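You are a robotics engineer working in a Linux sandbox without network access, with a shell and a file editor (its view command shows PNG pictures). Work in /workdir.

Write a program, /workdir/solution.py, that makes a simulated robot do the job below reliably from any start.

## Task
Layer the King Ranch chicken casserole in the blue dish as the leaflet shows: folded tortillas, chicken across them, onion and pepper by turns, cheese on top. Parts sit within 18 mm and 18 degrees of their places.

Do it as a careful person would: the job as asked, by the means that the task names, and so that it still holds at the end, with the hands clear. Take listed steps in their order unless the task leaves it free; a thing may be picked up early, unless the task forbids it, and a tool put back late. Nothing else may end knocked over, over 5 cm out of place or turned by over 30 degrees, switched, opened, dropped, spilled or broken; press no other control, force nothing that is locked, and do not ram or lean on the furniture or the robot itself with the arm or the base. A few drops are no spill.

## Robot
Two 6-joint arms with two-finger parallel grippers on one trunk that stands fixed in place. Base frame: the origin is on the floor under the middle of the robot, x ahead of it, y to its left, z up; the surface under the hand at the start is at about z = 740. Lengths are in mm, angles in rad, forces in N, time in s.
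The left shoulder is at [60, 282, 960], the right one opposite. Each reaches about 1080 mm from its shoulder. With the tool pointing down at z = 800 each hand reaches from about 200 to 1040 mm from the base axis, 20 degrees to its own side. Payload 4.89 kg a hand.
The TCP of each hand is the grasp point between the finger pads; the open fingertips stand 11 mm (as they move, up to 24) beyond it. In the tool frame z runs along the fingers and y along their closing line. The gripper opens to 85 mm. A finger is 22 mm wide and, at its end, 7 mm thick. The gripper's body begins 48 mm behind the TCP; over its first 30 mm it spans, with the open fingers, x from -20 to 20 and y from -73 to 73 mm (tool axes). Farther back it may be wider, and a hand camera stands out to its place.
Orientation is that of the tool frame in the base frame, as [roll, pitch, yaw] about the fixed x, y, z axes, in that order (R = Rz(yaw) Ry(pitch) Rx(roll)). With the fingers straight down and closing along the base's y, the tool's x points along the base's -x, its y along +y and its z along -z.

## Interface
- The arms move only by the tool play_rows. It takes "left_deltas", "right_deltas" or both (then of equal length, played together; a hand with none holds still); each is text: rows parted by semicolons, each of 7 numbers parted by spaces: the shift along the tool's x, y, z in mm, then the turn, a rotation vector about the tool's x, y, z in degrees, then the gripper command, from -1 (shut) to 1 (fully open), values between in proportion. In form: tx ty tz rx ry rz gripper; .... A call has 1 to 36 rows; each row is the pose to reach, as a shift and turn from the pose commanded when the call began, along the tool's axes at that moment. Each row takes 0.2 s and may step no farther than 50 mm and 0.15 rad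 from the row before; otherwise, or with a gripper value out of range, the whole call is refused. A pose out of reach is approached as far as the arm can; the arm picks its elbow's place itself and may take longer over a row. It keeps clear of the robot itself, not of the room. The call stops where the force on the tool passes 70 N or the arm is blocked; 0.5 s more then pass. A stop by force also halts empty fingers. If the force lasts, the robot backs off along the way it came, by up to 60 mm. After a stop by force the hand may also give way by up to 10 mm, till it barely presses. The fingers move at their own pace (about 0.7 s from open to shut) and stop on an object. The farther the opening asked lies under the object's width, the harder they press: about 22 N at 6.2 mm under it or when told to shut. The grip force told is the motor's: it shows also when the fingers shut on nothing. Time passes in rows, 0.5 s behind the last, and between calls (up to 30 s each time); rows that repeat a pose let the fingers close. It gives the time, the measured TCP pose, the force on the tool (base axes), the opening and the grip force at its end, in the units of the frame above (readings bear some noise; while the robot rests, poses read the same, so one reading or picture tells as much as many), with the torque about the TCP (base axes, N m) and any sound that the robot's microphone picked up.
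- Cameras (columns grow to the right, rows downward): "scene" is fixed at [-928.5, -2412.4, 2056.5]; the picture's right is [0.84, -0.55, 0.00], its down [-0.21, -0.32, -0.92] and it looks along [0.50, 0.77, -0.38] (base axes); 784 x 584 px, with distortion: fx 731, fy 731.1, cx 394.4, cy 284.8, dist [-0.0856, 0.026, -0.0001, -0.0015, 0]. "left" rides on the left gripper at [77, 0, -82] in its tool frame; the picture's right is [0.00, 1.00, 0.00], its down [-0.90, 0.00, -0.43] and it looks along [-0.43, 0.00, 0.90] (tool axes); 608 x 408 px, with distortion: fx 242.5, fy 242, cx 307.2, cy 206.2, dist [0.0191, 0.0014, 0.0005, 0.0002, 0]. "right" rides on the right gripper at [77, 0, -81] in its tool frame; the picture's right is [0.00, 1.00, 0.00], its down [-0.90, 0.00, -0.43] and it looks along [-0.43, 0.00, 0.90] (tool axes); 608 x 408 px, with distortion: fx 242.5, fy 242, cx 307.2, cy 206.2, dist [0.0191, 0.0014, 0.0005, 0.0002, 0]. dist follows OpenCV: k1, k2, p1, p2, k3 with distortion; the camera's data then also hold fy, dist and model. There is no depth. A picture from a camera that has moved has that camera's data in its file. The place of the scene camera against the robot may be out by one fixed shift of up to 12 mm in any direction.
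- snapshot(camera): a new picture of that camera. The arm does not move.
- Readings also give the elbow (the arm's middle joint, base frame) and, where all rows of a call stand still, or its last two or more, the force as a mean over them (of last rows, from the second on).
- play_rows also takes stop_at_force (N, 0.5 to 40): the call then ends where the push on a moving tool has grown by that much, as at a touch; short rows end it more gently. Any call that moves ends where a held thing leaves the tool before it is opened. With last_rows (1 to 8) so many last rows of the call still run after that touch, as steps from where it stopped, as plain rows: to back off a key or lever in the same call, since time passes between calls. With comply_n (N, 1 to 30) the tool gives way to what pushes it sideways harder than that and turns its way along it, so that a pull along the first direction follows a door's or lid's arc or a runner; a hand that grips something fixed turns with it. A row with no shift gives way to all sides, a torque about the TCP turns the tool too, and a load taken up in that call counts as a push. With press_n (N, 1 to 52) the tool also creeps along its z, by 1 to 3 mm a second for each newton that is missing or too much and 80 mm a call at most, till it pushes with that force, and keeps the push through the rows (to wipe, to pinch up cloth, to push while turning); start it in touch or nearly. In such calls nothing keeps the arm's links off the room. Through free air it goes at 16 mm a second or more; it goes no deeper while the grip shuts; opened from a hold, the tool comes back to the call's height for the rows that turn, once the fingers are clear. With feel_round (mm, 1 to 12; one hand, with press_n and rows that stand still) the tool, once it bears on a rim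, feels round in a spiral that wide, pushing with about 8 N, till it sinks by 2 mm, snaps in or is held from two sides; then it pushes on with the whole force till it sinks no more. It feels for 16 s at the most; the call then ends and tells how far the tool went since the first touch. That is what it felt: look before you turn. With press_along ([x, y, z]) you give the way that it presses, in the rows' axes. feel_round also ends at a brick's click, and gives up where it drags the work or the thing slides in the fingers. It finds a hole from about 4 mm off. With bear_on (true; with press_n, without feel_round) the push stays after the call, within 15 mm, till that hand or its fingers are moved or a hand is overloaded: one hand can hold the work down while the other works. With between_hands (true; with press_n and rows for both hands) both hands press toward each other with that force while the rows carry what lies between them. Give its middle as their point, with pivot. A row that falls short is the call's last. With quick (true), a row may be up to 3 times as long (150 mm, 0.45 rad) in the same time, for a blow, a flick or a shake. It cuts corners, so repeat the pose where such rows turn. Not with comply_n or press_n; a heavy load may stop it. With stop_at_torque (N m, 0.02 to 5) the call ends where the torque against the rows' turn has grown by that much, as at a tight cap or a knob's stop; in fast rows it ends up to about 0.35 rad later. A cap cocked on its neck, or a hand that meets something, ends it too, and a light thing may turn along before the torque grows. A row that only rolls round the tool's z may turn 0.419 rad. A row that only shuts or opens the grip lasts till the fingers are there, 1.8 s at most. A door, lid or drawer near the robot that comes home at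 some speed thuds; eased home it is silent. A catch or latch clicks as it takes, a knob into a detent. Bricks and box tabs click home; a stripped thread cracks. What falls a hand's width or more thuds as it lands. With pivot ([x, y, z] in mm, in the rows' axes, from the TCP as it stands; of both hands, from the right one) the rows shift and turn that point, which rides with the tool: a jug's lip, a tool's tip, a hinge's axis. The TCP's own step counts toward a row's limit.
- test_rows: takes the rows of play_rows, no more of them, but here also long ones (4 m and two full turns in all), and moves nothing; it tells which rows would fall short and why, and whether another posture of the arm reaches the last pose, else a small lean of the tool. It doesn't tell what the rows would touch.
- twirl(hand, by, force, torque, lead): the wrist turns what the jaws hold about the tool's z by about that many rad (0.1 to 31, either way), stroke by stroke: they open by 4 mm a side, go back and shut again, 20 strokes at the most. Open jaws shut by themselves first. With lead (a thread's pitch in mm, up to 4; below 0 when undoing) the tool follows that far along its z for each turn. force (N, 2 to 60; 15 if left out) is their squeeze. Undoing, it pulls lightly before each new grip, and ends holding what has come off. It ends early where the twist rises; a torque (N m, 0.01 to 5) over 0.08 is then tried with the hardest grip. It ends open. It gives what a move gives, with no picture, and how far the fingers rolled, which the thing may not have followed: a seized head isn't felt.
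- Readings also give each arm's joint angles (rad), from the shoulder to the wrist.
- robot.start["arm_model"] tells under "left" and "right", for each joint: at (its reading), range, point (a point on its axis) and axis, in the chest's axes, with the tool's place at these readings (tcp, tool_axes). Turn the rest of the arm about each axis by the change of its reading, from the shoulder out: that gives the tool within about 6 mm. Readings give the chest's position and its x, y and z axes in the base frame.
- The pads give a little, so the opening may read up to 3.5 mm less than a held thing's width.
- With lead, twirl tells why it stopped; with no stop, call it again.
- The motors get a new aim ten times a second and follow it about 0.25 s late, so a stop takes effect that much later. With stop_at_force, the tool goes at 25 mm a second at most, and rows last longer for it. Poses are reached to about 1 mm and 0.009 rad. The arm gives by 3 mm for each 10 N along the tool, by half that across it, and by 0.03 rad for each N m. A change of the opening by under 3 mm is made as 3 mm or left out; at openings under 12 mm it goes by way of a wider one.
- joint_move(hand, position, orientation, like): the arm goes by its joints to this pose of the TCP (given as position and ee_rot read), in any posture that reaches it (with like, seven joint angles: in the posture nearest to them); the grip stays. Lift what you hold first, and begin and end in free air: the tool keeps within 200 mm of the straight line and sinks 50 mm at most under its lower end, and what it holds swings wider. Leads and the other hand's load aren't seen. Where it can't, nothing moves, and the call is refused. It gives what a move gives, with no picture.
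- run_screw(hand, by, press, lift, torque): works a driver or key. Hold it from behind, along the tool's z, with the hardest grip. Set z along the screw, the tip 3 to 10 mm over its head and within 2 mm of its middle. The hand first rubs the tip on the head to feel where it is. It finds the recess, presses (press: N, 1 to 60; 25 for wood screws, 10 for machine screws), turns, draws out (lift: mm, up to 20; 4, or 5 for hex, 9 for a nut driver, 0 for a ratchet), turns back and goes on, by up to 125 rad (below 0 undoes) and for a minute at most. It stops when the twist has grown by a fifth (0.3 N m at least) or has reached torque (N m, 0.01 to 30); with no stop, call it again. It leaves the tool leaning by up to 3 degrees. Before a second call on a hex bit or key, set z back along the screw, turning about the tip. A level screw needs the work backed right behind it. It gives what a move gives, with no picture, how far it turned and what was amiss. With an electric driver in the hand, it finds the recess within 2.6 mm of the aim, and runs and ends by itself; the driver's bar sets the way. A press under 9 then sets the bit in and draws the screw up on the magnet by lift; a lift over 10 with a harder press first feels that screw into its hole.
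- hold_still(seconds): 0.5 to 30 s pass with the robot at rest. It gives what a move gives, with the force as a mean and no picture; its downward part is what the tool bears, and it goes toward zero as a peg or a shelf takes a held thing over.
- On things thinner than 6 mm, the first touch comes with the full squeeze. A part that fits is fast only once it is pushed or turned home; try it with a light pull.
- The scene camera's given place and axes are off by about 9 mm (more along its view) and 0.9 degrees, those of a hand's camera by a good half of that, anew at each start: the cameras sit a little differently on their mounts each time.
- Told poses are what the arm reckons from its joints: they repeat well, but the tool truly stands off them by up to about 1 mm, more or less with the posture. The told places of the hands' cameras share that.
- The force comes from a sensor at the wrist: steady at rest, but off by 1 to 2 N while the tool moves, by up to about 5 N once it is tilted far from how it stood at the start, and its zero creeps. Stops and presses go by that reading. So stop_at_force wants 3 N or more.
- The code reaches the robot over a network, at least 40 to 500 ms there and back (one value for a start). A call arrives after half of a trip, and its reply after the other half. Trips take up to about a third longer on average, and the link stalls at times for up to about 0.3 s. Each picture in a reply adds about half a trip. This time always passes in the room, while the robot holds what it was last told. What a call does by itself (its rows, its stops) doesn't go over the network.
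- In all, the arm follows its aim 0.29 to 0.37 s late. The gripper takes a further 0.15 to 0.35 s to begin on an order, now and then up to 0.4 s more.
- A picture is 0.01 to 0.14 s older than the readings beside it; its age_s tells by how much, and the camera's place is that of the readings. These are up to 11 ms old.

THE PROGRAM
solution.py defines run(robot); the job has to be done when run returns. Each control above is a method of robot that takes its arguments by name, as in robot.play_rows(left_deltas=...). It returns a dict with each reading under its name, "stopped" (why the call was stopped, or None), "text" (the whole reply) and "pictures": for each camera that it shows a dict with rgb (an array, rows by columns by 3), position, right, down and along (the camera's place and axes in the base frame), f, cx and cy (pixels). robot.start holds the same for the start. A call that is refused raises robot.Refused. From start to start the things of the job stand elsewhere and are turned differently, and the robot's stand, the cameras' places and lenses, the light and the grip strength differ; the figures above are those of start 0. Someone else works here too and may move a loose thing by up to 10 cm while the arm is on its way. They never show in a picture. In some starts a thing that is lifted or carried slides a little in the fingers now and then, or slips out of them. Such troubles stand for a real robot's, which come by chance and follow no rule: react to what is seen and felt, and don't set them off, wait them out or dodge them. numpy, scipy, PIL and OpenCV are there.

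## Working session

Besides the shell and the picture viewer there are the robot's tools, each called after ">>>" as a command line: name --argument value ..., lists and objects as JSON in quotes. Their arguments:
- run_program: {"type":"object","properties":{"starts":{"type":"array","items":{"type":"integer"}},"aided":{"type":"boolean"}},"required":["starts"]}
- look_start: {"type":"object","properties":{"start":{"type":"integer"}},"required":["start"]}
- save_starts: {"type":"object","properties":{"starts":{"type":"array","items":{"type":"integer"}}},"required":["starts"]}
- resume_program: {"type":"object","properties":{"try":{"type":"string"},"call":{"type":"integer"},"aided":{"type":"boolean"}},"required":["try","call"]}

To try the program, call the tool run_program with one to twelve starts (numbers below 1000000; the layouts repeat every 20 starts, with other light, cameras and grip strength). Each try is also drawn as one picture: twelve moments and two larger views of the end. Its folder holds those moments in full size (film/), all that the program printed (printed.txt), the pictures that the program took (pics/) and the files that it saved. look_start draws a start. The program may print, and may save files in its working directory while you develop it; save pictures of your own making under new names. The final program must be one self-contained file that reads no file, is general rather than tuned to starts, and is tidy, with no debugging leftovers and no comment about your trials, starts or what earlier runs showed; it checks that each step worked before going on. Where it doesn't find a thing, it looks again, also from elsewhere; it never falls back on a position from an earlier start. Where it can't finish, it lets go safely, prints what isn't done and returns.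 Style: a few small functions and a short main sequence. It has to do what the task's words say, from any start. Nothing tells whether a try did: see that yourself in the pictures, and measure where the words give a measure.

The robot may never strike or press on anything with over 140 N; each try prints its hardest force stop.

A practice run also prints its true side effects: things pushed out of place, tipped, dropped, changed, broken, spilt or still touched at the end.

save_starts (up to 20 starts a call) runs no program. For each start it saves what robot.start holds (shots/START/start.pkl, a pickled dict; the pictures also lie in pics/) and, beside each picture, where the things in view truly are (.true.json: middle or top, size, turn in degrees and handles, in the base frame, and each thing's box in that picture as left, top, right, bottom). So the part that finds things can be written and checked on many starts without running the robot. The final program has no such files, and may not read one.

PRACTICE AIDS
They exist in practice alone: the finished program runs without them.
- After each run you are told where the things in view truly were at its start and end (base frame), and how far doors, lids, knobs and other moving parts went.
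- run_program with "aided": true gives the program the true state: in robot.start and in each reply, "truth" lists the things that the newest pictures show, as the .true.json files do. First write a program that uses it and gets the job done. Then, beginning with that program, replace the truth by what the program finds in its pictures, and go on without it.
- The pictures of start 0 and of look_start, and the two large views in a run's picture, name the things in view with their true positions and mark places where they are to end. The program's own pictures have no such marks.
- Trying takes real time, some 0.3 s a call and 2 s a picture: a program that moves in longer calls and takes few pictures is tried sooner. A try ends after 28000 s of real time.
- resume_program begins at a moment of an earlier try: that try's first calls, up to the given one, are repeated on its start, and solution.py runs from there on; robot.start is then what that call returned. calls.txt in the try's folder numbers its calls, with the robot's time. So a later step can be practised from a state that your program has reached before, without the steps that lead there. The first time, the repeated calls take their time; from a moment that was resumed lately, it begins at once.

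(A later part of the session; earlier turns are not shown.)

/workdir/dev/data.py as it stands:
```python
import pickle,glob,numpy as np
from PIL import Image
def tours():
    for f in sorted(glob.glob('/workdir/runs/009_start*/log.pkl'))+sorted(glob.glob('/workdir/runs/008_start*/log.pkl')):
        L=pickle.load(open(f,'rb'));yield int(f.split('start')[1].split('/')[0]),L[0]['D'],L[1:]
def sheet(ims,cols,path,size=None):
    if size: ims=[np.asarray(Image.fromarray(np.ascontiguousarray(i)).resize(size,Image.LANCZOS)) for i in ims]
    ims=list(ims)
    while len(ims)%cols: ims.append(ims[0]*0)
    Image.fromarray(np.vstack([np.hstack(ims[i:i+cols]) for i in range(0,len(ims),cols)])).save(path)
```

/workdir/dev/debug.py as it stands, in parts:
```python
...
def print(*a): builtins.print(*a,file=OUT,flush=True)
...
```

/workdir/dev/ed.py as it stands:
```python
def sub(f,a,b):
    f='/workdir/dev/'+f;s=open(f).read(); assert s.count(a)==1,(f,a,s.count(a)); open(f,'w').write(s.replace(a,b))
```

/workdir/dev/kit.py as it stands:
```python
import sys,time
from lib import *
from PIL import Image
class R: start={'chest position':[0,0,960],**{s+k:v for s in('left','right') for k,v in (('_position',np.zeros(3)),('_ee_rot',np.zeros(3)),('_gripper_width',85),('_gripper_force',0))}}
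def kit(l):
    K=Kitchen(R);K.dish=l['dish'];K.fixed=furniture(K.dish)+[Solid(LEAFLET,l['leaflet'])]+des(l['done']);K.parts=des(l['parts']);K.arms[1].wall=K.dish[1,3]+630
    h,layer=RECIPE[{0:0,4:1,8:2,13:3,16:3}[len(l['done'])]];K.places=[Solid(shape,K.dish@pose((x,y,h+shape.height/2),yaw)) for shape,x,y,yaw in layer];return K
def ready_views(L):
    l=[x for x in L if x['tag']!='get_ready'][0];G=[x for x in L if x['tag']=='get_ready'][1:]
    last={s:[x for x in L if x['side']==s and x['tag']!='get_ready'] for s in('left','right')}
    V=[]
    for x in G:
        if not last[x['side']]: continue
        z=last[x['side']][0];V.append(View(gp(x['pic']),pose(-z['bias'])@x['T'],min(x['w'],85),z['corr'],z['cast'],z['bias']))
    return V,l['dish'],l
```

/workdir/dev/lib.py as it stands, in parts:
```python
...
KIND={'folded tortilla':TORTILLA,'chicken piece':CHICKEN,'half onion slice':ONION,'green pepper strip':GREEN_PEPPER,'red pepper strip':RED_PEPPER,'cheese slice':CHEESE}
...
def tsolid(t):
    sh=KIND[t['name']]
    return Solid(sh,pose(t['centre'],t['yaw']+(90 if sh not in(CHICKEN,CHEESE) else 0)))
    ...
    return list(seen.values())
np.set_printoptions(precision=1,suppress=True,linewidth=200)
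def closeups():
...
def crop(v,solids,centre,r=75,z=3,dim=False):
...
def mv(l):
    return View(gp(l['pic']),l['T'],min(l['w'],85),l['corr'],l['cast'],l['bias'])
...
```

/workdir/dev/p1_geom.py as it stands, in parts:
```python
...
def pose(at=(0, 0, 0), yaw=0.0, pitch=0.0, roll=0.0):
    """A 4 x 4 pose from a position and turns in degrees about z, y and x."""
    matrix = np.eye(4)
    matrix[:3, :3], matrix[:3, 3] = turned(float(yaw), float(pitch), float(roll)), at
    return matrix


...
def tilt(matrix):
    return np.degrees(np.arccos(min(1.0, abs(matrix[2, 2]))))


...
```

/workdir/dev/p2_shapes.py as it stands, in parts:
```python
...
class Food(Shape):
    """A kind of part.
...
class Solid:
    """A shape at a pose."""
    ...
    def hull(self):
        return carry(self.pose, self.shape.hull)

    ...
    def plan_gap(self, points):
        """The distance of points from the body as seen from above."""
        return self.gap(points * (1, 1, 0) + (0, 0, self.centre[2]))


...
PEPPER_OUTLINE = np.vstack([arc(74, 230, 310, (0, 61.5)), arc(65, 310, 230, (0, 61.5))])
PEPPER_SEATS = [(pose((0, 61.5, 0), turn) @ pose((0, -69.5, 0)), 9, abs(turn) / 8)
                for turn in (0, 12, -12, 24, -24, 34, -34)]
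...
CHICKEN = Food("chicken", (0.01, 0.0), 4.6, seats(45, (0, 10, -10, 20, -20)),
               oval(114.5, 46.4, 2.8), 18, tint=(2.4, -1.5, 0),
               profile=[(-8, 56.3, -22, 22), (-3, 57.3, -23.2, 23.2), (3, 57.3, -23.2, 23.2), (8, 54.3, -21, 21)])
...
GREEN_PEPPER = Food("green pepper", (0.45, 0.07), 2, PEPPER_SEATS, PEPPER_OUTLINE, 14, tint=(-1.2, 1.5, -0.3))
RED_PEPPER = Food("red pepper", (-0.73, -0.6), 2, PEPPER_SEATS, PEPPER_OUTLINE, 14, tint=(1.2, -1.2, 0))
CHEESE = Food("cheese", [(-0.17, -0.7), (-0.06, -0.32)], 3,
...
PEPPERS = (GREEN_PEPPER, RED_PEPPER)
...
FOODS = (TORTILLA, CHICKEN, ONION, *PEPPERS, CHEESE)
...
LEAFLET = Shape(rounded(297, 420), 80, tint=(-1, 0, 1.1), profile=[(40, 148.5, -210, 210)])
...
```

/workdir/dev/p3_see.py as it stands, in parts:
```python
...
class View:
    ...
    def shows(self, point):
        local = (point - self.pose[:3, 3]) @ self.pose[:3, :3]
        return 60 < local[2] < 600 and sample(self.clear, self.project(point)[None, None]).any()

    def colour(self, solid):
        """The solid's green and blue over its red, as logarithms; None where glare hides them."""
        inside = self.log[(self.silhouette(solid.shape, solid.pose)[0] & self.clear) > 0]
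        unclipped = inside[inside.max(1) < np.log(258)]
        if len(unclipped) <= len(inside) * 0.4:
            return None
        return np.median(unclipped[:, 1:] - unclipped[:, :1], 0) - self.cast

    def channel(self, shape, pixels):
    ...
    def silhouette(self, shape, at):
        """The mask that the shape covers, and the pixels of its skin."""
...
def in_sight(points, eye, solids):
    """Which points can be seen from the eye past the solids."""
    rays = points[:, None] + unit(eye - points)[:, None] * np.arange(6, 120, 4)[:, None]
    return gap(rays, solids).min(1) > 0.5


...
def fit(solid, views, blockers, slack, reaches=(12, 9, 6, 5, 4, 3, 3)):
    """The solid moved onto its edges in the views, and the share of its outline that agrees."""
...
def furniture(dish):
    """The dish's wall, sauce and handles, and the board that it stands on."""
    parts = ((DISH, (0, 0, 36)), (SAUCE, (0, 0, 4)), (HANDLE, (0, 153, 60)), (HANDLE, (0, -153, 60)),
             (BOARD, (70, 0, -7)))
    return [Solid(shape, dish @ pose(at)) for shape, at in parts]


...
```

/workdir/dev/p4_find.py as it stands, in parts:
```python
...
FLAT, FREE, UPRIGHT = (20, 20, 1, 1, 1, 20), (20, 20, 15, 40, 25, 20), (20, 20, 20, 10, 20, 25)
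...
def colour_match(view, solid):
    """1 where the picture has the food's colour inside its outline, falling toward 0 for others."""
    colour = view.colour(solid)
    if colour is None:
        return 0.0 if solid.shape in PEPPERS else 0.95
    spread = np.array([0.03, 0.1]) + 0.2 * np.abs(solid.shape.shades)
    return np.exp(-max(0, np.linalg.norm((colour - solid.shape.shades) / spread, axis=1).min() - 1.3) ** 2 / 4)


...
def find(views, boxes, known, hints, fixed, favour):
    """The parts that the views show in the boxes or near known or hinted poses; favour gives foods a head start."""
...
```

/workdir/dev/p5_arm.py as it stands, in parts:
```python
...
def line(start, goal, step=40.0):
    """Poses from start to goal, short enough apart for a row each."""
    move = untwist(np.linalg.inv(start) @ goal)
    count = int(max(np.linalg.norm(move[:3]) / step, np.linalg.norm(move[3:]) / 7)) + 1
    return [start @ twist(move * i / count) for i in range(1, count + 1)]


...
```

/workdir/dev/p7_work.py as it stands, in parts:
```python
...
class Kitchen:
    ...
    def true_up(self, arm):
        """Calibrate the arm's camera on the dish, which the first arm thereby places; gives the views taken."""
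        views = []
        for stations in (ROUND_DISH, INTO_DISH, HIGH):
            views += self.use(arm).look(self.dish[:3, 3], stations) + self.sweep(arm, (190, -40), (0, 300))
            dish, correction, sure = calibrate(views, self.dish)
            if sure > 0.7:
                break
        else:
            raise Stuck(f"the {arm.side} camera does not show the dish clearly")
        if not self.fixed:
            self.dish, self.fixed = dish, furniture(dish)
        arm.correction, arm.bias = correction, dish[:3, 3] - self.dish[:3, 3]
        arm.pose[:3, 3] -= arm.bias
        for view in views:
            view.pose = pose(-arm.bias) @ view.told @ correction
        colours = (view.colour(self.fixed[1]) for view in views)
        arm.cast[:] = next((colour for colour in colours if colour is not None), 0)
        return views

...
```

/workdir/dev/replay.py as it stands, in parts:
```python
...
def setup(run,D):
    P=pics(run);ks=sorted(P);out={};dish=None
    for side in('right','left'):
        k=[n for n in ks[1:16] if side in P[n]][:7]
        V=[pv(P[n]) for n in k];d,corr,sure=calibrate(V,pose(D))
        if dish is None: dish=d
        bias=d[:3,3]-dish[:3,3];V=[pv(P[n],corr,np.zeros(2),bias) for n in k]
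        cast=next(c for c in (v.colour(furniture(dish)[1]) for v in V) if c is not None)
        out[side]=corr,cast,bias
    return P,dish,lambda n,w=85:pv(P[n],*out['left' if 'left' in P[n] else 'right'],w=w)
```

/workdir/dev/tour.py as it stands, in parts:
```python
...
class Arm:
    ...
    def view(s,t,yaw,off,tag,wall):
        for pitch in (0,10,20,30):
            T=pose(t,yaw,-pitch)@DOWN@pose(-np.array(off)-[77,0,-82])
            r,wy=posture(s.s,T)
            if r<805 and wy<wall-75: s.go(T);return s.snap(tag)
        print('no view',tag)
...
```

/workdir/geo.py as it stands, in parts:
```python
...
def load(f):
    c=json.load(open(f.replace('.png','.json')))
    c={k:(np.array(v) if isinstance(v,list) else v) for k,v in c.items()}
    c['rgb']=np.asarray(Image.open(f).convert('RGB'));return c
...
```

```bash
cd /workdir/dev; cat > /tmp/r2.py <<'E'
import sys;sys.path.insert(0,'/workdir/dev')
import lib
from replay import *
P,dish,get=setup('046_start202',(580,20,754))
F=furniture(dish)+[Solid(LEAFLET,dish@pose((275,0,-12),pitch=-60)@pose((148.5,0,-40)))]
c=np.array([493,-265,763.]);ims=[]
for ns in((209,211,213),(215,217,220),(259,261,263)):
    V=[get(n) for n in ns]
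    keep={};_c=choose
    def ch(f,e): keep['f']=f;return _c(f,e)
    lib.choose=ch
    known=[Solid(CHICKEN,pose(c,-10))]
    r=find(V,[(FOODS[1:],np.r_[c[:2]-190,763],c[:2]+190,[F[0],F[5]],0)],known,[],F,{})
    print([(p.shape.name,round(s,2),p.centre-c,round(tilt(p.pose))) for s,p in keep['f'] if np.linalg.norm(p.centre-c)<40])
    p,s=fit(known[0],V,F[:1],FLAT);print('flat',s,p.centre-c,[(v.colour(p),round(float(colour_match(v,p)),2)) for v in V],V[0].cast)
    ims.append(np.hstack([crop(v,[p],c,r=90,z=2) for v in V]))
Image.fromarray(np.vstack(ims)).save('/tmp/m.png')
E
sed -i 's/np.set_printoptions(precision=1/np.set_printoptions(precision=2/' lib.py; python /tmp/r2.py
```

```text
[('chicken', np.float64(0.62), array([ 0.16, -1.11, -0.73]), 0), ('onion', np.float64(0.62), array([-2.14, -1.68, -1.96]), 0), ('chicken', np.float64(0.62), array([ 0.17, -1.11, -0.73]), 0), ('onion', np.float64(0.63), array([-2.24, -1.68, -1.94]), 0), ('chicken', np.float64(0.62), array([ 0.17, -1.11, -0.73]), 0)]
flat 0.9307849653195743 [ 0.16 -1.11 -0.73] [(array([0.1 , 0.16]), 0.4), (array([0.08, 0.12]), 0.64), (array([0.15, 0.29]), 0.02)] [-0.25 -0.66]
[('chicken', np.float64(0.47), array([ 0.41, -1.14, -0.54]), 0), ('onion', np.float64(0.75), array([-2.1 , -1.46, -1.96]), 0), ('onion', np.float64(0.75), array([-2.13, -1.47, -1.94]), 0), ('chicken', np.float64(0.47), array([ 0.41, -1.14, -0.54]), 0)]
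flat 0.9621302516761577 [ 0.41 -1.14 -0.54] [(array([0.1 , 0.17]), 0.35), (array([0.1 , 0.14]), 0.48), (array([0.11, 0.2 ]), 0.21)] [-0.25 -0.66]
[('chicken', np.float64(0.56), array([ 0.21, -0.97, -0.64]), 0), ('onion', np.float64(0.6), array([-2.04, -1.66, -1.83]), 0), ('onion', np.float64(0.59), array([-1.9 , -1.69, -1.85]), 0), ('chicken', np.float64(0.56), array([ 0.21, -0.97, -0.64]), 0)]
flat 0.9291549516846611 [ 0.21 -0.97 -0.64] [(array([0.11, 0.18]), 0.31), (array([0.09, 0.13]), 0.58), (array([0.16, 0.32]), 0.01)] [-0.25 -0.66]
```

View /tmp/m.png

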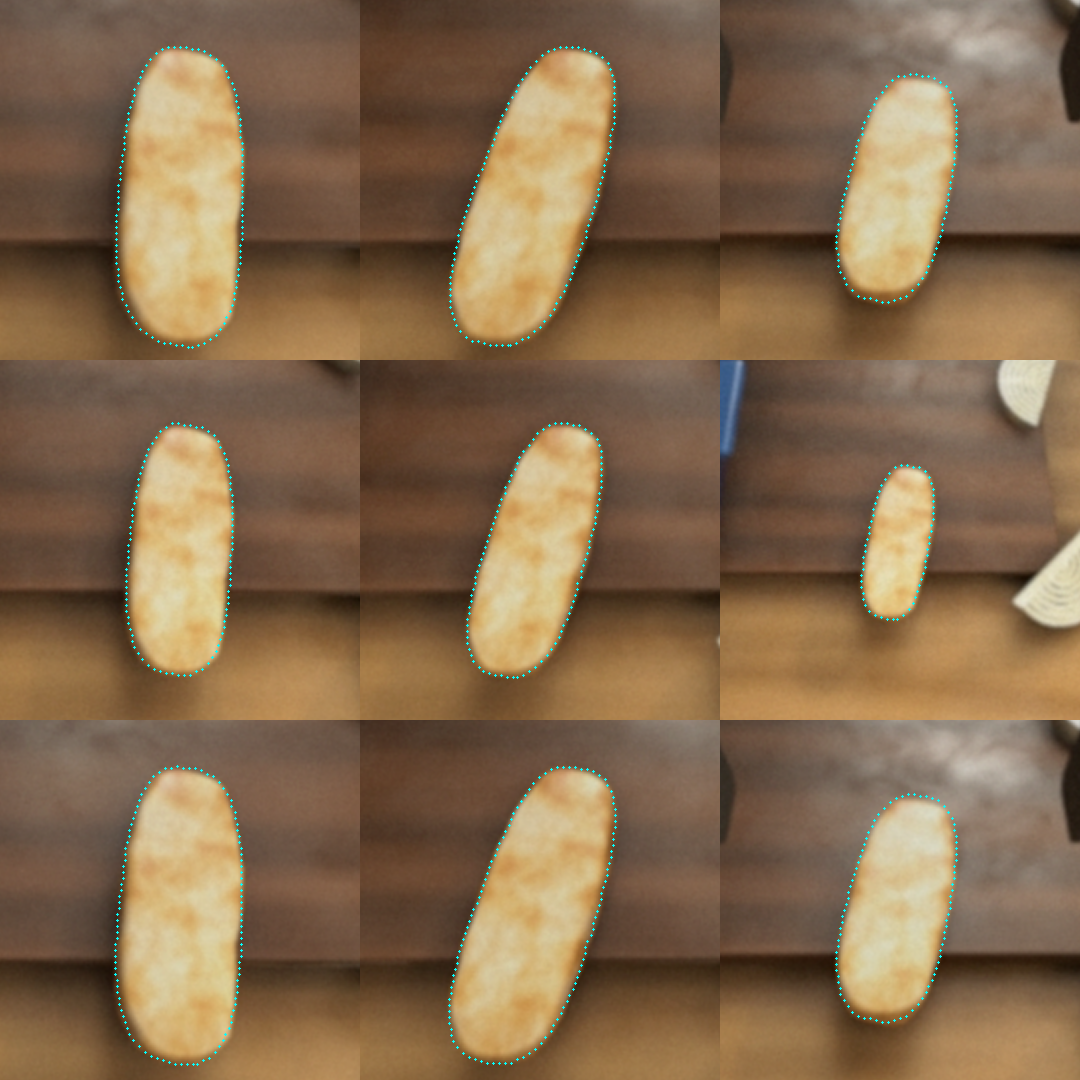

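```bash
cd /workdir/dev; ls ../runs/*/log.pkl | wc -l; du -sh ../runs; cat > /tmp/col.py <<'E'
import sys,os;os.environ['OMP_NUM_THREADS']=os.environ['OPENBLAS_NUM_THREADS']='1';sys.path.insert(0,'/workdir/dev')
from kit import *
from multiprocessing import Pool
cv2.setNumThreads(1)
def one(f):
    try: L=pickle.load(open(f,'rb'))
    except Exception: return []
    out=[]
    for i,l in enumerate(L):
        if not isinstance(l,dict) or 'cast' not in l or not l.get('truth') or l['tag'] in('get_ready','','pick') or 'bias' not in l or l.get('dish') is None: continue
        v=mv(l);F=furniture(l['dish'])
        for t in l['truth']:
            if t['name'] not in KIND or t['tilt']>3: continue
            so=tsolid(t)
            if not v.shows(so.centre) or F[1].plan_gap(so.centre)<15: continue
            m,px=v.silhouette(so.shape,so.pose)
            if (m&v.clear).sum()<0.9*m.sum() or m.sum()<150 or px.min()<0 or (px.max(0)>(607,407)).any(): continue
            if not in_sight(so.hull()[-len(so.hull())//4:],v.pose[:3,3],F[:1]).all(): continue
            ins=v.log[m>0];c=v.colour(so)
            out.append((f.split('/')[-2],i,so.shape.name,l['tag'],*(c if c is not None else (np.nan,np.nan)),*v.cast,*np.exp(np.median(ins,0))-10,np.linalg.norm(so.centre-v.pose[:3,3])))
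    return out
fs=sorted(glob.glob('/workdir/runs/0[2-4]*/log.pkl'))
seen={}
for f in fs: seen[f.split('start')[1]]=f
with Pool(2) as P: R=sum(P.map(one,list(seen.values()),1),[])
pickle.dump(R,open('/tmp/col.pkl','wb'));print(len(seen),len(R))
E
time python /tmp/col.py; python -c "import matplotlib; print(matplotlib.__version__)"
```

```text
111
18G	../runs
43 8039
real	0m35.906s
user	1m4.970s
sys	0m2.694s
Traceback (most recent call last):
  File "<string>", line 1, in <module>
    import matplotlib; print(matplotlib.__version__)
    ^^^^^^^^^^^^^^^^^
ModuleNotFoundError: No module named 'matplotlib'
```

```bash
cd /workdir/dev; df -h /workdir | tail -1; cat > /tmp/col2.py <<'E'
import sys,pickle,numpy as np,cv2
from PIL import Image
R=pickle.load(open('/tmp/col.pkl','rb'))
col={'tortilla':(0,160,0),'chicken':(230,120,0),'onion':(0,0,255),'cheese':(200,0,200),'green pepper':(0,200,200),'red pepper':(255,0,0)}
im=np.full((900,1400,3),255,np.uint8)
def p1(g,b): return int(300+g*800),int(450-b*480)
for x in np.arange(-.3,.5,.1): cv2.line(im,p1(x,-1),p1(x,1),(220,)*3);cv2.putText(im,'%.1f'%x,p1(x,-.9),0,.4,(0,0,0))
for y in np.arange(-.8,.9,.2): cv2.line(im,p1(-.4,y),p1(.45,y),(220,)*3);cv2.putText(im,'%.1f'%y,p1(-.37,y),0,.4,(0,0,0))
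def p2(r,b): return int(720+r*2.6),int(450-b*480)
for x in range(0,256,50): cv2.line(im,p2(x,-1),p2(x,1),(220,)*3);cv2.putText(im,str(x),p2(x,-.9),0,.4,(0,0,0))
for r in R:
    if np.isnan(r[4]) or 'pepper' in r[2]: continue
    cv2.circle(im,p1(r[4],r[5]),1,col[r[2]],-1);cv2.circle(im,p2(r[8],r[5]),1,col[r[2]],-1)
for c in {(r[6],r[7]) for r in R}: cv2.circle(im,p1(-c[0],-c[1]),3,(0,0,0),-1)
Image.fromarray(im).save('/tmp/m.png')
E
python /tmp/col2.py
```

```text
/dev/vda        252G   21G   61G  26% /
```

View /tmp/m.png

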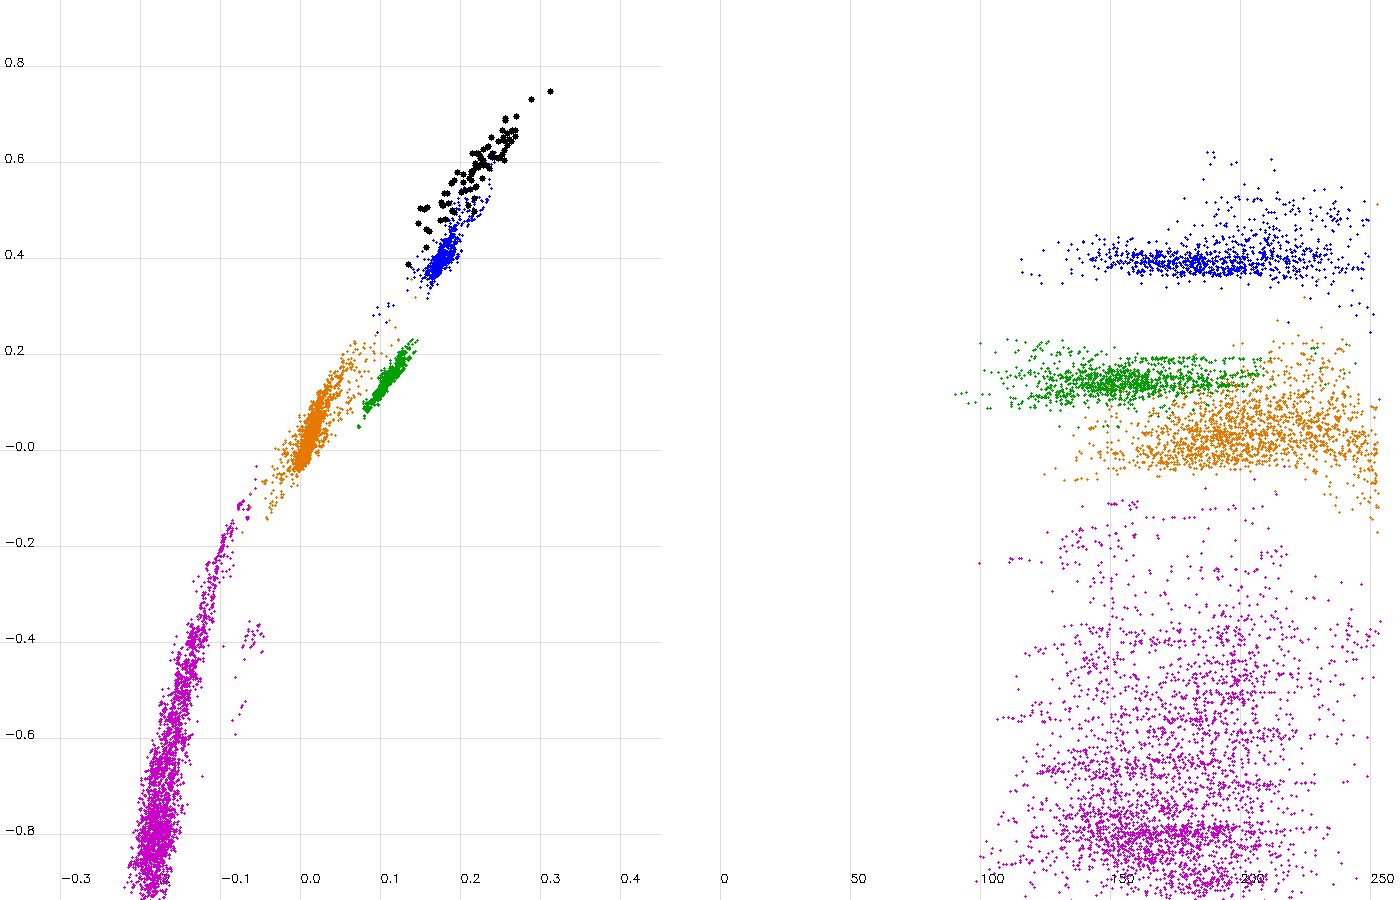

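```bash
cd /workdir/dev; cat > /tmp/col3.py <<'E'
import sys,pickle,numpy as np
sys.path.insert(0,'/workdir/dev')
from lib import FOODS
FN={f.name:f for f in FOODS}
R=pickle.load(open('/tmp/col.pkl','rb'))
def match(food,r,lo,span,mx):
    c=np.array(r[4:6]);cast=np.array(r[6:8])
    if np.isnan(c[0]): return .95
    sh=food.shades;spread=np.array([.03,.1])+.2*np.abs(sh)
    g=np.clip((max(r[8:11])-lo)/span,0,1)*mx
    pal=sh+np.linspace(0,g,5)[:,None,None]*(-cast-sh)
    return np.exp(-max(0,np.linalg.norm((c-pal)/spread,axis=-1).min()-1.3)**2/4)
for par in((0,1,0),(195,30,.45),(190,30,.5),(180,40,.5)):
    print(par)
    for true in FN:
        S=[r for r in R if r[2]==true]
        s=''
        for hyp in FN:
            m=np.array([match(FN[hyp],r,*par) for r in S])
            s+=' %s %s'%(hyp[:4],('min %.2f p1 %.2f <.9:%d'%(m.min(),np.percentile(m,1),(m<.9).sum())) if hyp==true else '>.8:%.2f'%(m>.8).mean())
        print('  ',true,len(S),s)
par=(190,30,.5)
for r in R:
    m=match(FN[r[2]],r,*par)
    if m<.8: print(r[:4],np.round(r[4:],2),round(m,2))
E
python /tmp/col3.py | cut -c1-200 | head -70
```

```text
(0, 1, 0)
   tortilla 1137  tort min 0.95 p1 1.00 <.9:0 chic >.8:0.01 onio >.8:0.94 gree >.8:0.00 red  >.8:0.00 chee >.8:0.00
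   chicken 1806  tort >.8:0.60 chic min 0.00 p1 0.44 <.9:104 onio >.8:0.09 gree >.8:0.07 red  >.8:0.07 chee >.8:0.14
   onion 995  tort >.8:0.72 chic >.8:0.00 onio min 0.95 p1 1.00 <.9:0 gree >.8:0.00 red  >.8:0.00 chee >.8:0.00
   green pepper 312  tort >.8:0.00 chic >.8:0.00 onio >.8:0.00 gree min 0.76 p1 0.97 <.9:2 red  >.8:0.00 chee >.8:0.00
   red pepper 420  tort >.8:0.00 chic >.8:0.00 onio >.8:0.00 gree >.8:0.00 red  min 0.29 p1 0.59 <.9:17 chee >.8:0.00
   cheese 3369  tort >.8:0.01 chic >.8:0.01 onio >.8:0.01 gree >.8:0.01 red  >.8:0.01 chee min 0.04 p1 0.95 <.9:1
(195, 30, 0.45)
   tortilla 1137  tort min 0.95 p1 1.00 <.9:0 chic >.8:0.03 onio >.8:0.94 gree >.8:0.01 red  >.8:0.00 chee >.8:0.01
   chicken 1806  tort >.8:0.60 chic min 0.34 p1 0.93 <.9:10 onio >.8:0.09 gree >.8:0.08 red  >.8:0.30 chee >.8:0.60
   onion 995  tort >.8:0.88 chic >.8:0.05 onio min 0.95 p1 1.00 <.9:0 gree >.8:0.20 red  >.8:0.00 chee >.8:0.01
   green pepper 312  tort >.8:0.00 chic >.8:0.00 onio >.8:0.00 gree min 0.76 p1 0.97 <.9:2 red  >.8:0.00 chee >.8:0.00
   red pepper 420  tort >.8:0.00 chic >.8:0.00 onio >.8:0.00 gree >.8:0.00 red  min 0.29 p1 0.59 <.9:17 chee >.8:0.00
   cheese 3369  tort >.8:0.01 chic >.8:0.01 onio >.8:0.01 gree >.8:0.01 red  >.8:0.05 chee min 0.04 p1 0.95 <.9:1
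(190, 30, 0.5)
   tortilla 1137  tort min 0.95 p1 1.00 <.9:0 chic >.8:0.05 onio >.8:0.94 gree >.8:0.01 red  >.8:0.01 chee >.8:0.02
   chicken 1806  tort >.8:0.60 chic min 0.46 p1 0.94 <.9:7 onio >.8:0.09 gree >.8:0.08 red  >.8:0.40 chee >.8:0.68
   onion 995  tort >.8:0.90 chic >.8:0.08 onio min 0.95 p1 1.00 <.9:0 gree >.8:0.29 red  >.8:0.00 chee >.8:0.04
   green pepper 312  tort >.8:0.00 chic >.8:0.00 onio >.8:0.00 gree min 0.76 p1 0.97 <.9:2 red  >.8:0.00 chee >.8:0.00
   red pepper 420  tort >.8:0.00 chic >.8:0.00 onio >.8:0.00 gree >.8:0.00 red  min 0.29 p1 0.59 <.9:17 chee >.8:0.00
   cheese 3369  tort >.8:0.01 chic >.8:0.01 onio >.8:0.01 gree >.8:0.01 red  >.8:0.07 chee min 0.04 p1 0.95 <.9:1
(180, 40, 0.5)
   tortilla 1137  tort min 0.95 p1 1.00 <.9:0 chic >.8:0.09 onio >.8:0.94 gree >.8:0.02 red  >.8:0.01 chee >.8:0.03
   chicken 1806  tort >.8:0.60 chic min 0.46 p1 0.94 <.9:7 onio >.8:0.09 gree >.8:0.08 red  >.8:0.42 chee >.8:0.79
   onion 995  tort >.8:0.92 chic >.8:0.09 onio min 0.95 p1 1.00 <.9:0 gree >.8:0.33 red  >.8:0.00 chee >.8:0.04
   green pepper 312  tort >.8:0.00 chic >.8:0.00 onio >.8:0.00 gree min 0.76 p1 0.97 <.9:2 red  >.8:0.00 chee >.8:0.00
   red pepper 420  tort >.8:0.00 chic >.8:0.00 onio >.8:0.00 gree >.8:0.00 red  min 0.29 p1 0.59 <.9:17 chee >.8:0.00
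   cheese 3369  tort >.8:0.01 chic >.8:0.01 onio >.8:0.01 gree >.8:0.01 red  >.8:0.10 chee min 0.18 p1 0.95 <.9:1
('020_start27', 40, 'chicken', 'put') [  0.19   0.51  -0.23  -0.63 252.81 213.51 169.47 321.05] 0.53
('020_start32', 177, 'red pepper', 'examine') [ -0.47  -0.22  -0.18  -0.54 145.38  71.59  62.43 215.68] 0.79
('020_start37', 185, 'red pepper', 'examine') [ -0.46  -0.2   -0.22  -0.58 130.06  59.84  50.38 204.44] 0.74
('021_start53', 19, 'red pepper', 'put') [ -1.09  -1.    -0.16  -0.5   85.7   17.17  10.89 418.7 ] 0.6
('021_start53', 75, 'red pepper', 'put') [ -1.19  -1.11  -0.23  -0.6   89.81  11.79   5.54 420.01] 0.3
('022_start43', 19, 'red pepper', 'put') [ -0.37  -0.27  -0.23  -0.63  60.38  36.92  26.76 431.26] 0.68
('032_start104', 19, 'red pepper', 'put') [ -0.32  -0.23  -0.25  -0.66  95.45  56.26  41.44 478.34] 0.54
('032_start104', 79, 'red pepper', 'put') [ -0.38  -0.27  -0.27  -0.7   80.06  46.46  32.88 488.49] 0.7
('035_start113', 111, 'red pepper', 'put') [ -1.13  -0.96  -0.21  -0.54  60.93   6.93   3.97 416.35] 0.56
('035_start121', 94, 'green pepper', 'put') [  0.43  -0.2   -0.24  -0.61  75.1   91.21  27.24 409.45] 0.76
('035_start123', 19, 'red pepper', 'put') [ -0.24  -0.12  -0.26  -0.65  56.55  36.68  28.82 416.37] 0.29
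('035_start123', 50, 'chicken', 'examine') [  0.05   0.2   -0.26  -0.64 182.78 145.46 110.56 305.68] 0.74
('035_start123', 75, 'red pepper', 'put') [ -0.4   -0.26  -0.26  -0.64  52.36  31.68  24.55 424.54] 0.72
('035_start128', 26, 'chicken', 'put') [ -0.06  -0.12  -0.22  -0.59 253.36 218.42 159.42 288.46] 0.67
('044_start169', 58, 'chicken', 'put') [ -0.07  -0.17  -0.24  -0.62 252.74 207.67 137.31 274.13] 0.46
('044_start173', 27, 'cheese', 'put') [  0.11   0.16  -0.27  -0.67 187.93 158.5  108.74 377.69] 0.04
('044_start173', 143, 'red pepper', 'inspect') [ -1.09  -0.98  -0.25  -0.62  88.43  19.23  12.82 541.45] 0.61
('044_start173', 153, 'red pepper', 'inspect') [ -1.1   -1.    -0.25  -0.62  95.73  19.49  12.67 541.72] 0.59
('044_start173', 163, 'red pepper', 'inspect') [ -1.1   -0.99  -0.25  -0.62  87.95  19.14  12.97 542.01] 0.59
('044_start173', 173, 'red pepper', 'inspect') [ -1.09  -0.99  -0.25  -0.62  91.51  18.27  11.91 542.42] 0.61
('044_start173', 183, 'red pepper', 'inspect') [ -1.09  -1.    -0.25  -0.62  95.27  18.75  11.87 542.84] 0.6
('045_start175', 66, 'chicken', 'search') [ -0.06  -0.09  -0.31  -0.75 247.21 195.99 128.12 463.91] 0.72
('044_start179', 19, 'green pepper', 'put') [  0.53  -0.18  -0.19  -0.56  38.62  59.4   12.9  392.06] 0.79
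```

```bash
cd /workdir/dev; cat > /tmp/col3.py <<'E'
import sys,pickle,numpy as np
sys.path.insert(0,'/workdir/dev')
from lib import FOODS
FN={f.name:f for f in FOODS}
FN['red pepper'].shades=np.array([(-0.85,-0.75),(-0.55,-0.35)])
R=pickle.load(open('/tmp/col.pkl','rb'))
def match(food,r,lo,span,mn,sheen):
    c=np.array(r[4:6]);cast=np.array(r[6:8])
    if np.isnan(c[0]): return .95*('pepper' not in food.name)
    sh=food.shades;spread=np.array([.03,.1])+.2*np.abs(sh)
    g=np.clip((r[8]-lo)/span,0,1)
    pal=sh+g*np.linspace(mn,1,5)[:,None,None]*sheen
    return np.exp(-max(0,np.linalg.norm((c-pal)/spread,axis=-1).min()-1.3)**2/4)
for par in((190,30,-.3,(.1,.22)),(180,40,-.3,(.1,.22))):
    print(par)
    for true in FN:
        S=[r for r in R if r[2]==true]
        s=''
        for hyp in FN:
            m=np.array([match(FN[hyp],r,*par) for r in S])
            s+=' %s %s'%(hyp[:4],('min %.2f p1 %.2f <.9:%d'%(m.min(),np.percentile(m,1),(m<.9).sum())) if hyp==true else '>.8:%.2f'%(m>.8).mean())
        print('  ',true,len(S),s)
for r in R:
    m=match(FN[r[2]],r,*par)
    if m<.8: print(r[:4],np.round(r[4:],2),round(m,2))
E
python /tmp/col3.py | cut -c1-200 | head -70; grep -n "\.colour(" p*.py
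```

```text
(190, 30, -0.3, (0.1, 0.22))
   tortilla 1137  tort min 0.95 p1 1.00 <.9:0 chic >.8:0.05 onio >.8:0.94 gree >.8:0.00 red  >.8:0.00 chee >.8:0.01
   chicken 1806  tort >.8:0.78 chic min 0.20 p1 0.95 <.9:3 onio >.8:0.15 gree >.8:0.00 red  >.8:0.00 chee >.8:0.62
   onion 995  tort >.8:0.90 chic >.8:0.03 onio min 0.95 p1 1.00 <.9:0 gree >.8:0.00 red  >.8:0.00 chee >.8:0.00
   green pepper 312  tort >.8:0.00 chic >.8:0.00 onio >.8:0.00 gree min 0.76 p1 0.97 <.9:2 red  >.8:0.00 chee >.8:0.00
   red pepper 420  tort >.8:0.00 chic >.8:0.00 onio >.8:0.00 gree >.8:0.00 red  min 0.66 p1 0.98 <.9:2 chee >.8:0.00
   cheese 3369  tort >.8:0.01 chic >.8:0.01 onio >.8:0.01 gree >.8:0.00 red  >.8:0.00 chee min 0.04 p1 0.95 <.9:1
(180, 40, -0.3, (0.1, 0.22))
   tortilla 1137  tort min 0.95 p1 1.00 <.9:0 chic >.8:0.09 onio >.8:0.94 gree >.8:0.00 red  >.8:0.00 chee >.8:0.01
   chicken 1806  tort >.8:0.81 chic min 0.20 p1 0.95 <.9:2 onio >.8:0.16 gree >.8:0.00 red  >.8:0.00 chee >.8:0.73
   onion 995  tort >.8:0.92 chic >.8:0.03 onio min 0.95 p1 1.00 <.9:0 gree >.8:0.00 red  >.8:0.00 chee >.8:0.00
   green pepper 312  tort >.8:0.00 chic >.8:0.00 onio >.8:0.00 gree min 0.76 p1 0.97 <.9:2 red  >.8:0.00 chee >.8:0.00
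   red pepper 420  tort >.8:0.00 chic >.8:0.00 onio >.8:0.00 gree >.8:0.00 red  min 0.66 p1 0.98 <.9:2 chee >.8:0.00
   cheese 3369  tort >.8:0.01 chic >.8:0.01 onio >.8:0.01 gree >.8:0.00 red  >.8:0.00 chee min 0.09 p1 0.95 <.9:1
('020_start27', 40, 'chicken', 'put') [  0.19   0.51  -0.23  -0.63 252.81 213.51 169.47 321.05] 0.2
('035_start121', 94, 'green pepper', 'put') [  0.43  -0.2   -0.24  -0.61  75.1   91.21  27.24 409.45] 0.76
('035_start123', 19, 'red pepper', 'put') [ -0.24  -0.12  -0.26  -0.65  56.55  36.68  28.82 416.37] 0.66
('044_start173', 27, 'cheese', 'put') [  0.11   0.16  -0.27  -0.67 187.93 158.5  108.74 377.69] 0.09
('044_start179', 19, 'green pepper', 'put') [  0.53  -0.18  -0.19  -0.56  38.62  59.4   12.9  392.06] 0.79
p4_find.py:82:    colour = view.colour(solid)
p7_work.py:63:        colours = (view.colour(self.fixed[1]) for view in views)
```

```bash
cd /workdir/dev; cat > /tmp/p.py <<'E'
import sys;sys.path.insert(0,'/workdir/dev')
from ed import sub
sub('p3_see.py','''        """The solid's green and blue over its red, as logarithms; None where glare hides them."""
''','''        """The logarithms of the solid's green and blue over its red, and of its red; None where glare hides them."""
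''')
sub('p3_see.py','''        if len(unclipped) <= len(inside) * 0.4:
            return None
        return np.median(unclipped[:, 1:] - unclipped[:, :1], 0) - self.cast
''','''        if len(unclipped) <= len(inside) * 0.55:
            return None
        return np.median(np.c_[unclipped[:, 1:] - unclipped[:, :1] - self.cast, unclipped[:, 0]], 0)
''')
sub('p4_find.py','''    """1 where the picture has the food's colour inside its outline, falling toward 0 for others."""
    colour = view.colour(solid)
    if colour is None:
        return 0.0 if solid.shape in PEPPERS else 0.95
    spread = np.array([0.03, 0.1]) + 0.2 * np.abs(solid.shape.shades)
    return np.exp(-max(0, np.linalg.norm((colour - solid.shape.shades) / spread, axis=1).min() - 1.3) ** 2 / 4)
''','''    """1 where the picture has the food's colour inside its outline, or a paler one in bright light; 0 for others."""
    colour = view.colour(solid)
    if colour is None:
        return 0.0 if solid.shape in PEPPERS else 0.95
    paling = np.interp(np.exp(colour[2]), (195, 230), (0, 1)) * np.array([0.08, 0.17])
    shades = np.vstack([solid.shape.shades, solid.shape.shades[0] + paling])
    errors = (colour[:2] - shades) / ((0.03, 0.1) + 0.2 * np.abs(shades))
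    return np.exp(-max(0, np.linalg.norm(errors, axis=1).min() - 1.3) ** 2 / 4)
''')
sub('p7_work.py','next((colour for colour in colours if colour is not None), 0)','next((colour[:2] for colour in colours if colour is not None), 0)')
sub('p2_shapes.py','''RED_PEPPER = Food("red pepper", (-0.73, -0.6), 2, PEPPER_SEATS, PEPPER_OUTLINE, 14, tint=(1.2, -1.2, 0))''',
'''RED_PEPPER = Food("red pepper", [(-0.85, -0.75), (-0.57, -0.38)], 2, PEPPER_SEATS, PEPPER_OUTLINE, 14,
                  tint=(1.2, -1.2, 0))''')
sub('replay.py','cast=next(c for','cast=next(c[:2] for')
E
python /tmp/p.py; python /tmp/r2.py; cat /tmp/c7.py; cat /tmp/e8.py; cat ../runs/046_start203/printed.txt
```

```text
[('chicken', np.float64(0.96), array([ 0.16, -1.11, -0.73]), 0)]
flat 0.9307849653195743 [ 0.16 -1.11 -0.73] [(array([0.1 , 0.16, 5.44]), 1.0), (array([0.08, 0.12, 5.35]), 1.0), (array([0.15, 0.29, 5.35]), 0.37)] [-0.25 -0.66]
[('chicken', np.float64(0.99), array([ 0.41, -1.14, -0.54]), 0)]
flat 0.9621302516761577 [ 0.41 -1.14 -0.54] [(array([0.1 , 0.17, 5.33]), 0.9), (array([0.1 , 0.14, 5.35]), 0.99), (array([0.11, 0.2 , 5.29]), 0.33)] [-0.25 -0.66]
[('chicken', np.float64(0.96), array([ 0.21, -0.97, -0.64]), 0)]
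flat 0.9291549516846611 [ 0.21 -0.97 -0.64] [(array([0.11, 0.18, 5.4 ]), 1.0), (array([0.09, 0.13, 5.36]), 1.0), (array([0.16, 0.32, 5.37]), 0.43)] [-0.25 -0.66]
import sys,os;os.environ['OMP_NUM_THREADS']=os.environ['OPENBLAS_NUM_THREADS']='1';sys.path.insert(0,'/workdir/dev')
import lib,glob,pickle
from kit import *
cv2.setNumThreads(1)
from multiprocessing import Pool
def one(name):
    try:
        L=runlog(name);V,dish,l=ready_views(L);K=kit(l)
    except Exception as e: return name,None
    T={}
    for x in [x for x in L if x['tag']=='get_ready']:
        for t in x['truth'] or []:
            if t['name'] in KIND and not any(u['name']==t['name'] and np.linalg.norm(np.subtract(u['centre'],t['centre']))<8 for u in T.values()): T[len(T)]=t
    keep={};_c=lib.choose
    def choose(f,e,*a):
        keep['f']=f;return _c(f,e,*a)
    lib.choose=choose
    K.parts=[];t0=time.process_time();found=K.note(V,K.dish[:3,3],700);lib.choose=_c
    S={id(p):s for s,p in keep['f']}
    def match(p,t): return KIND[t['name']] is p.shape and np.linalg.norm(p.centre-t['centre'])<14
    out=[]
    for t in T.values():
        s=max([s for s,p in keep['f'] if match(p,t)],default=0);ok=any(match(p,t) for p in found)
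        riv=max([(s2,p.shape.name) for s2,p in keep['f'] if p.shape is not KIND[t['name']] and np.linalg.norm(p.centre-t['centre'])<40],default=(0,''))
        if s<0.8 or not ok or riv[0]>s-0.1: out.append('%s%s t%d %.2f (%s %.2f)'%('' if ok else 'MISS ',KIND[t['name']].name,t['tilt'],s,riv[1],riv[0]))
    out+=['PHANTOM %s %s t%.0f %.2f'%(p.shape.name,(p.centre-dish[:3,3]).round(),tilt(p.pose),S[id(p)]) for p in found if not any(match(p,t) for t in T.values())]
    free=max([(s,p.shape.name) for s,p in keep['f'] if not K.in_dish(p) and not any(np.linalg.norm(p.centre-t['centre'])<55 for t in T.values())],default=(0,''))
    return name,'%d/%d cpu %.0f free %.2f %s | '%(len(found),len(T),time.process_time()-t0,*free)+'; '.join(out)
names=sorted({os.path.basename(os.path.dirname(f)) for g in sys.argv[1:] for f in glob.glob('/workdir/runs/%s/log.pkl'%g)})
last={n.split('start')[1]:n for n in names}
with Pool(os.cpu_count()) as P:
    for n,r in P.imap(one,sorted(last.values())): print(n,r,flush=True)
# examine groups under glare: score of the true part against its best rival
import sys,os;os.environ['OMP_NUM_THREADS']=os.environ['OPENBLAS_NUM_THREADS']='1';sys.path.insert(0,'/workdir/dev');sys.path.insert(0,'/tmp')
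import lib
from kit import *
from n import groups
cv2.setNumThreads(1)
from multiprocessing import Pool
_c=lib.choose;keep={}
def ch(f,e): keep['f']=f;return _c(f,e)
lib.choose=ch
def one(name):
    out=[];L=runlog(name)
    for g in groups(L):
        l=L[g[0]]
        if l['tag']!='examine' or len(g)!=3 or not l['truth']: continue
        K=kit(l);V=[mv(L[i]) for i in g];aim=np.mean([v.pose[:3,3]+v.pose[:3,2]*0 for v in V],0)+(58,0,-195)
        c=[p for p in K.parts if p.shape in [q.shape for q in K.places]]
        part=min(c,key=lambda p:np.linalg.norm((p.centre-aim)[:2]))
        T=[t for t in L[g[-1]]['truth'] if KIND.get(t['name']) is part.shape and np.linalg.norm(part.centre-t['centre'])<25]
        if not T: continue
        t=T[0];found=K.note(V,part.centre,190,K.in_dish(part))
        ok=[p for p in found if p.shape is part.shape and np.linalg.norm(p.centre-t['centre'])<8]
        s=max([s for s,p in keep['f'] if p.shape is part.shape and np.linalg.norm(p.centre-t['centre'])<8],default=0)
        r=max([(s,p.shape.name) for s,p in keep['f'] if p.shape is not part.shape and np.linalg.norm(p.centre-t['centre'])<35],default=(0,''))
        out.append((name,l['n'],part.shape.name,bool(ok),s,r,t['tilt'],ok and tilt(ok[0].pose),ok and ok[0].centre-t['centre']))
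    return out
names=sorted(os.path.basename(p) for pat in sys.argv[1:] for p in glob.glob('/workdir/runs/'+pat))
with Pool(2) as P_: R=sum(P_.map(one,names,1),[])
print(len(R))
for r in R:
    if not r[3] or r[4]<0.8 or r[5][0]>r[4]-0.08 or abs(r[7]-min(r[6],180-r[6]))>8: print(*r[:4],'%.2f rival %.2f %s tilt %d'%(r[4],*r[5],r[6]),r[3] and round(r[7]),r[8])
Traceback (most recent call last):
  File "solution.py", line 1258, in run
    kitchen.lay(*layers[0])
    ~~~~~~~~~~~^^^^^^^^^^^^
  File "solution.py", line 1243, in lay
    self.bring(place, spare)
    ~~~~~~~~~~^^^^^^^^^^^^^^
  File "solution.py", line 1215, in bring
    part = self.examine(arm, part)
  File "solution.py", line 1108, in examine
    self.look_round(arm, part.centre)
    ~~~~~~~~~~~~~~~^^^^^^^^^^^^^^^^^^
  File "solution.py", line 1087, in look_round
    self.note(arm.look(spot + (0, 0, 50), CLOSE[:2] + HIGH), spot, 260, astray=True)
    ~~~~~~~~~^^^^^^^^^^^^^^^^^^^^^^^^^^^^^^^^^^^^^^^^^^^^^^^^^^^^^^^^^^^^^^^^^^^^^^^
  File "solution.py", line 1041, in note
    found = [part for part in find(views, boxes, likely, hints, self.fixed, dict.fromkeys(at_hand, favour))
                              ~~~~^^^^^^^^^^^^^^^^^^^^^^^^^^^^^^^^^^^^^^^^^^^^^^^^^^^^^^^^^^^^^^^^^^^^^^^^^
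  File "solution.py", line 619, in find
    for view, box in product(views, boxes) for score, guess in scan(view, *box)]
                                                               ~~~~^^^^^^^^^^^^
  File "solution.py", line 438, in scan
    valid = (sample(clear, pixels) > 0) & (np.linalg.norm(grid - view.pose[:3, 3], axis=-1) < 650)
             ~~~~~~^^^^^^^^^^^^^^^
  File "solution.py", line 312, in sample
    return cv2.remap(image, pixels[..., 0], pixels[..., 1], cv2.INTER_LINEAR, borderMode=cv2.BORDER_REPLICATE)
           ~~~~~~~~~^^^^^^^^^^^^^^^^^^^^^^^^^^^^^^^^^^^^^^^^^^^^^^^^^^^^^^^^^^^^^^^^^^^^^^^^^^^^^^^^^^^^^^^^^^
cv2.error: OpenCV(4.12.0) /io/opencv/modules/imgproc/src/imgwarp.cpp:1703: error: (-215:Assertion failed) !_map1.empty() in function 'remap'
```

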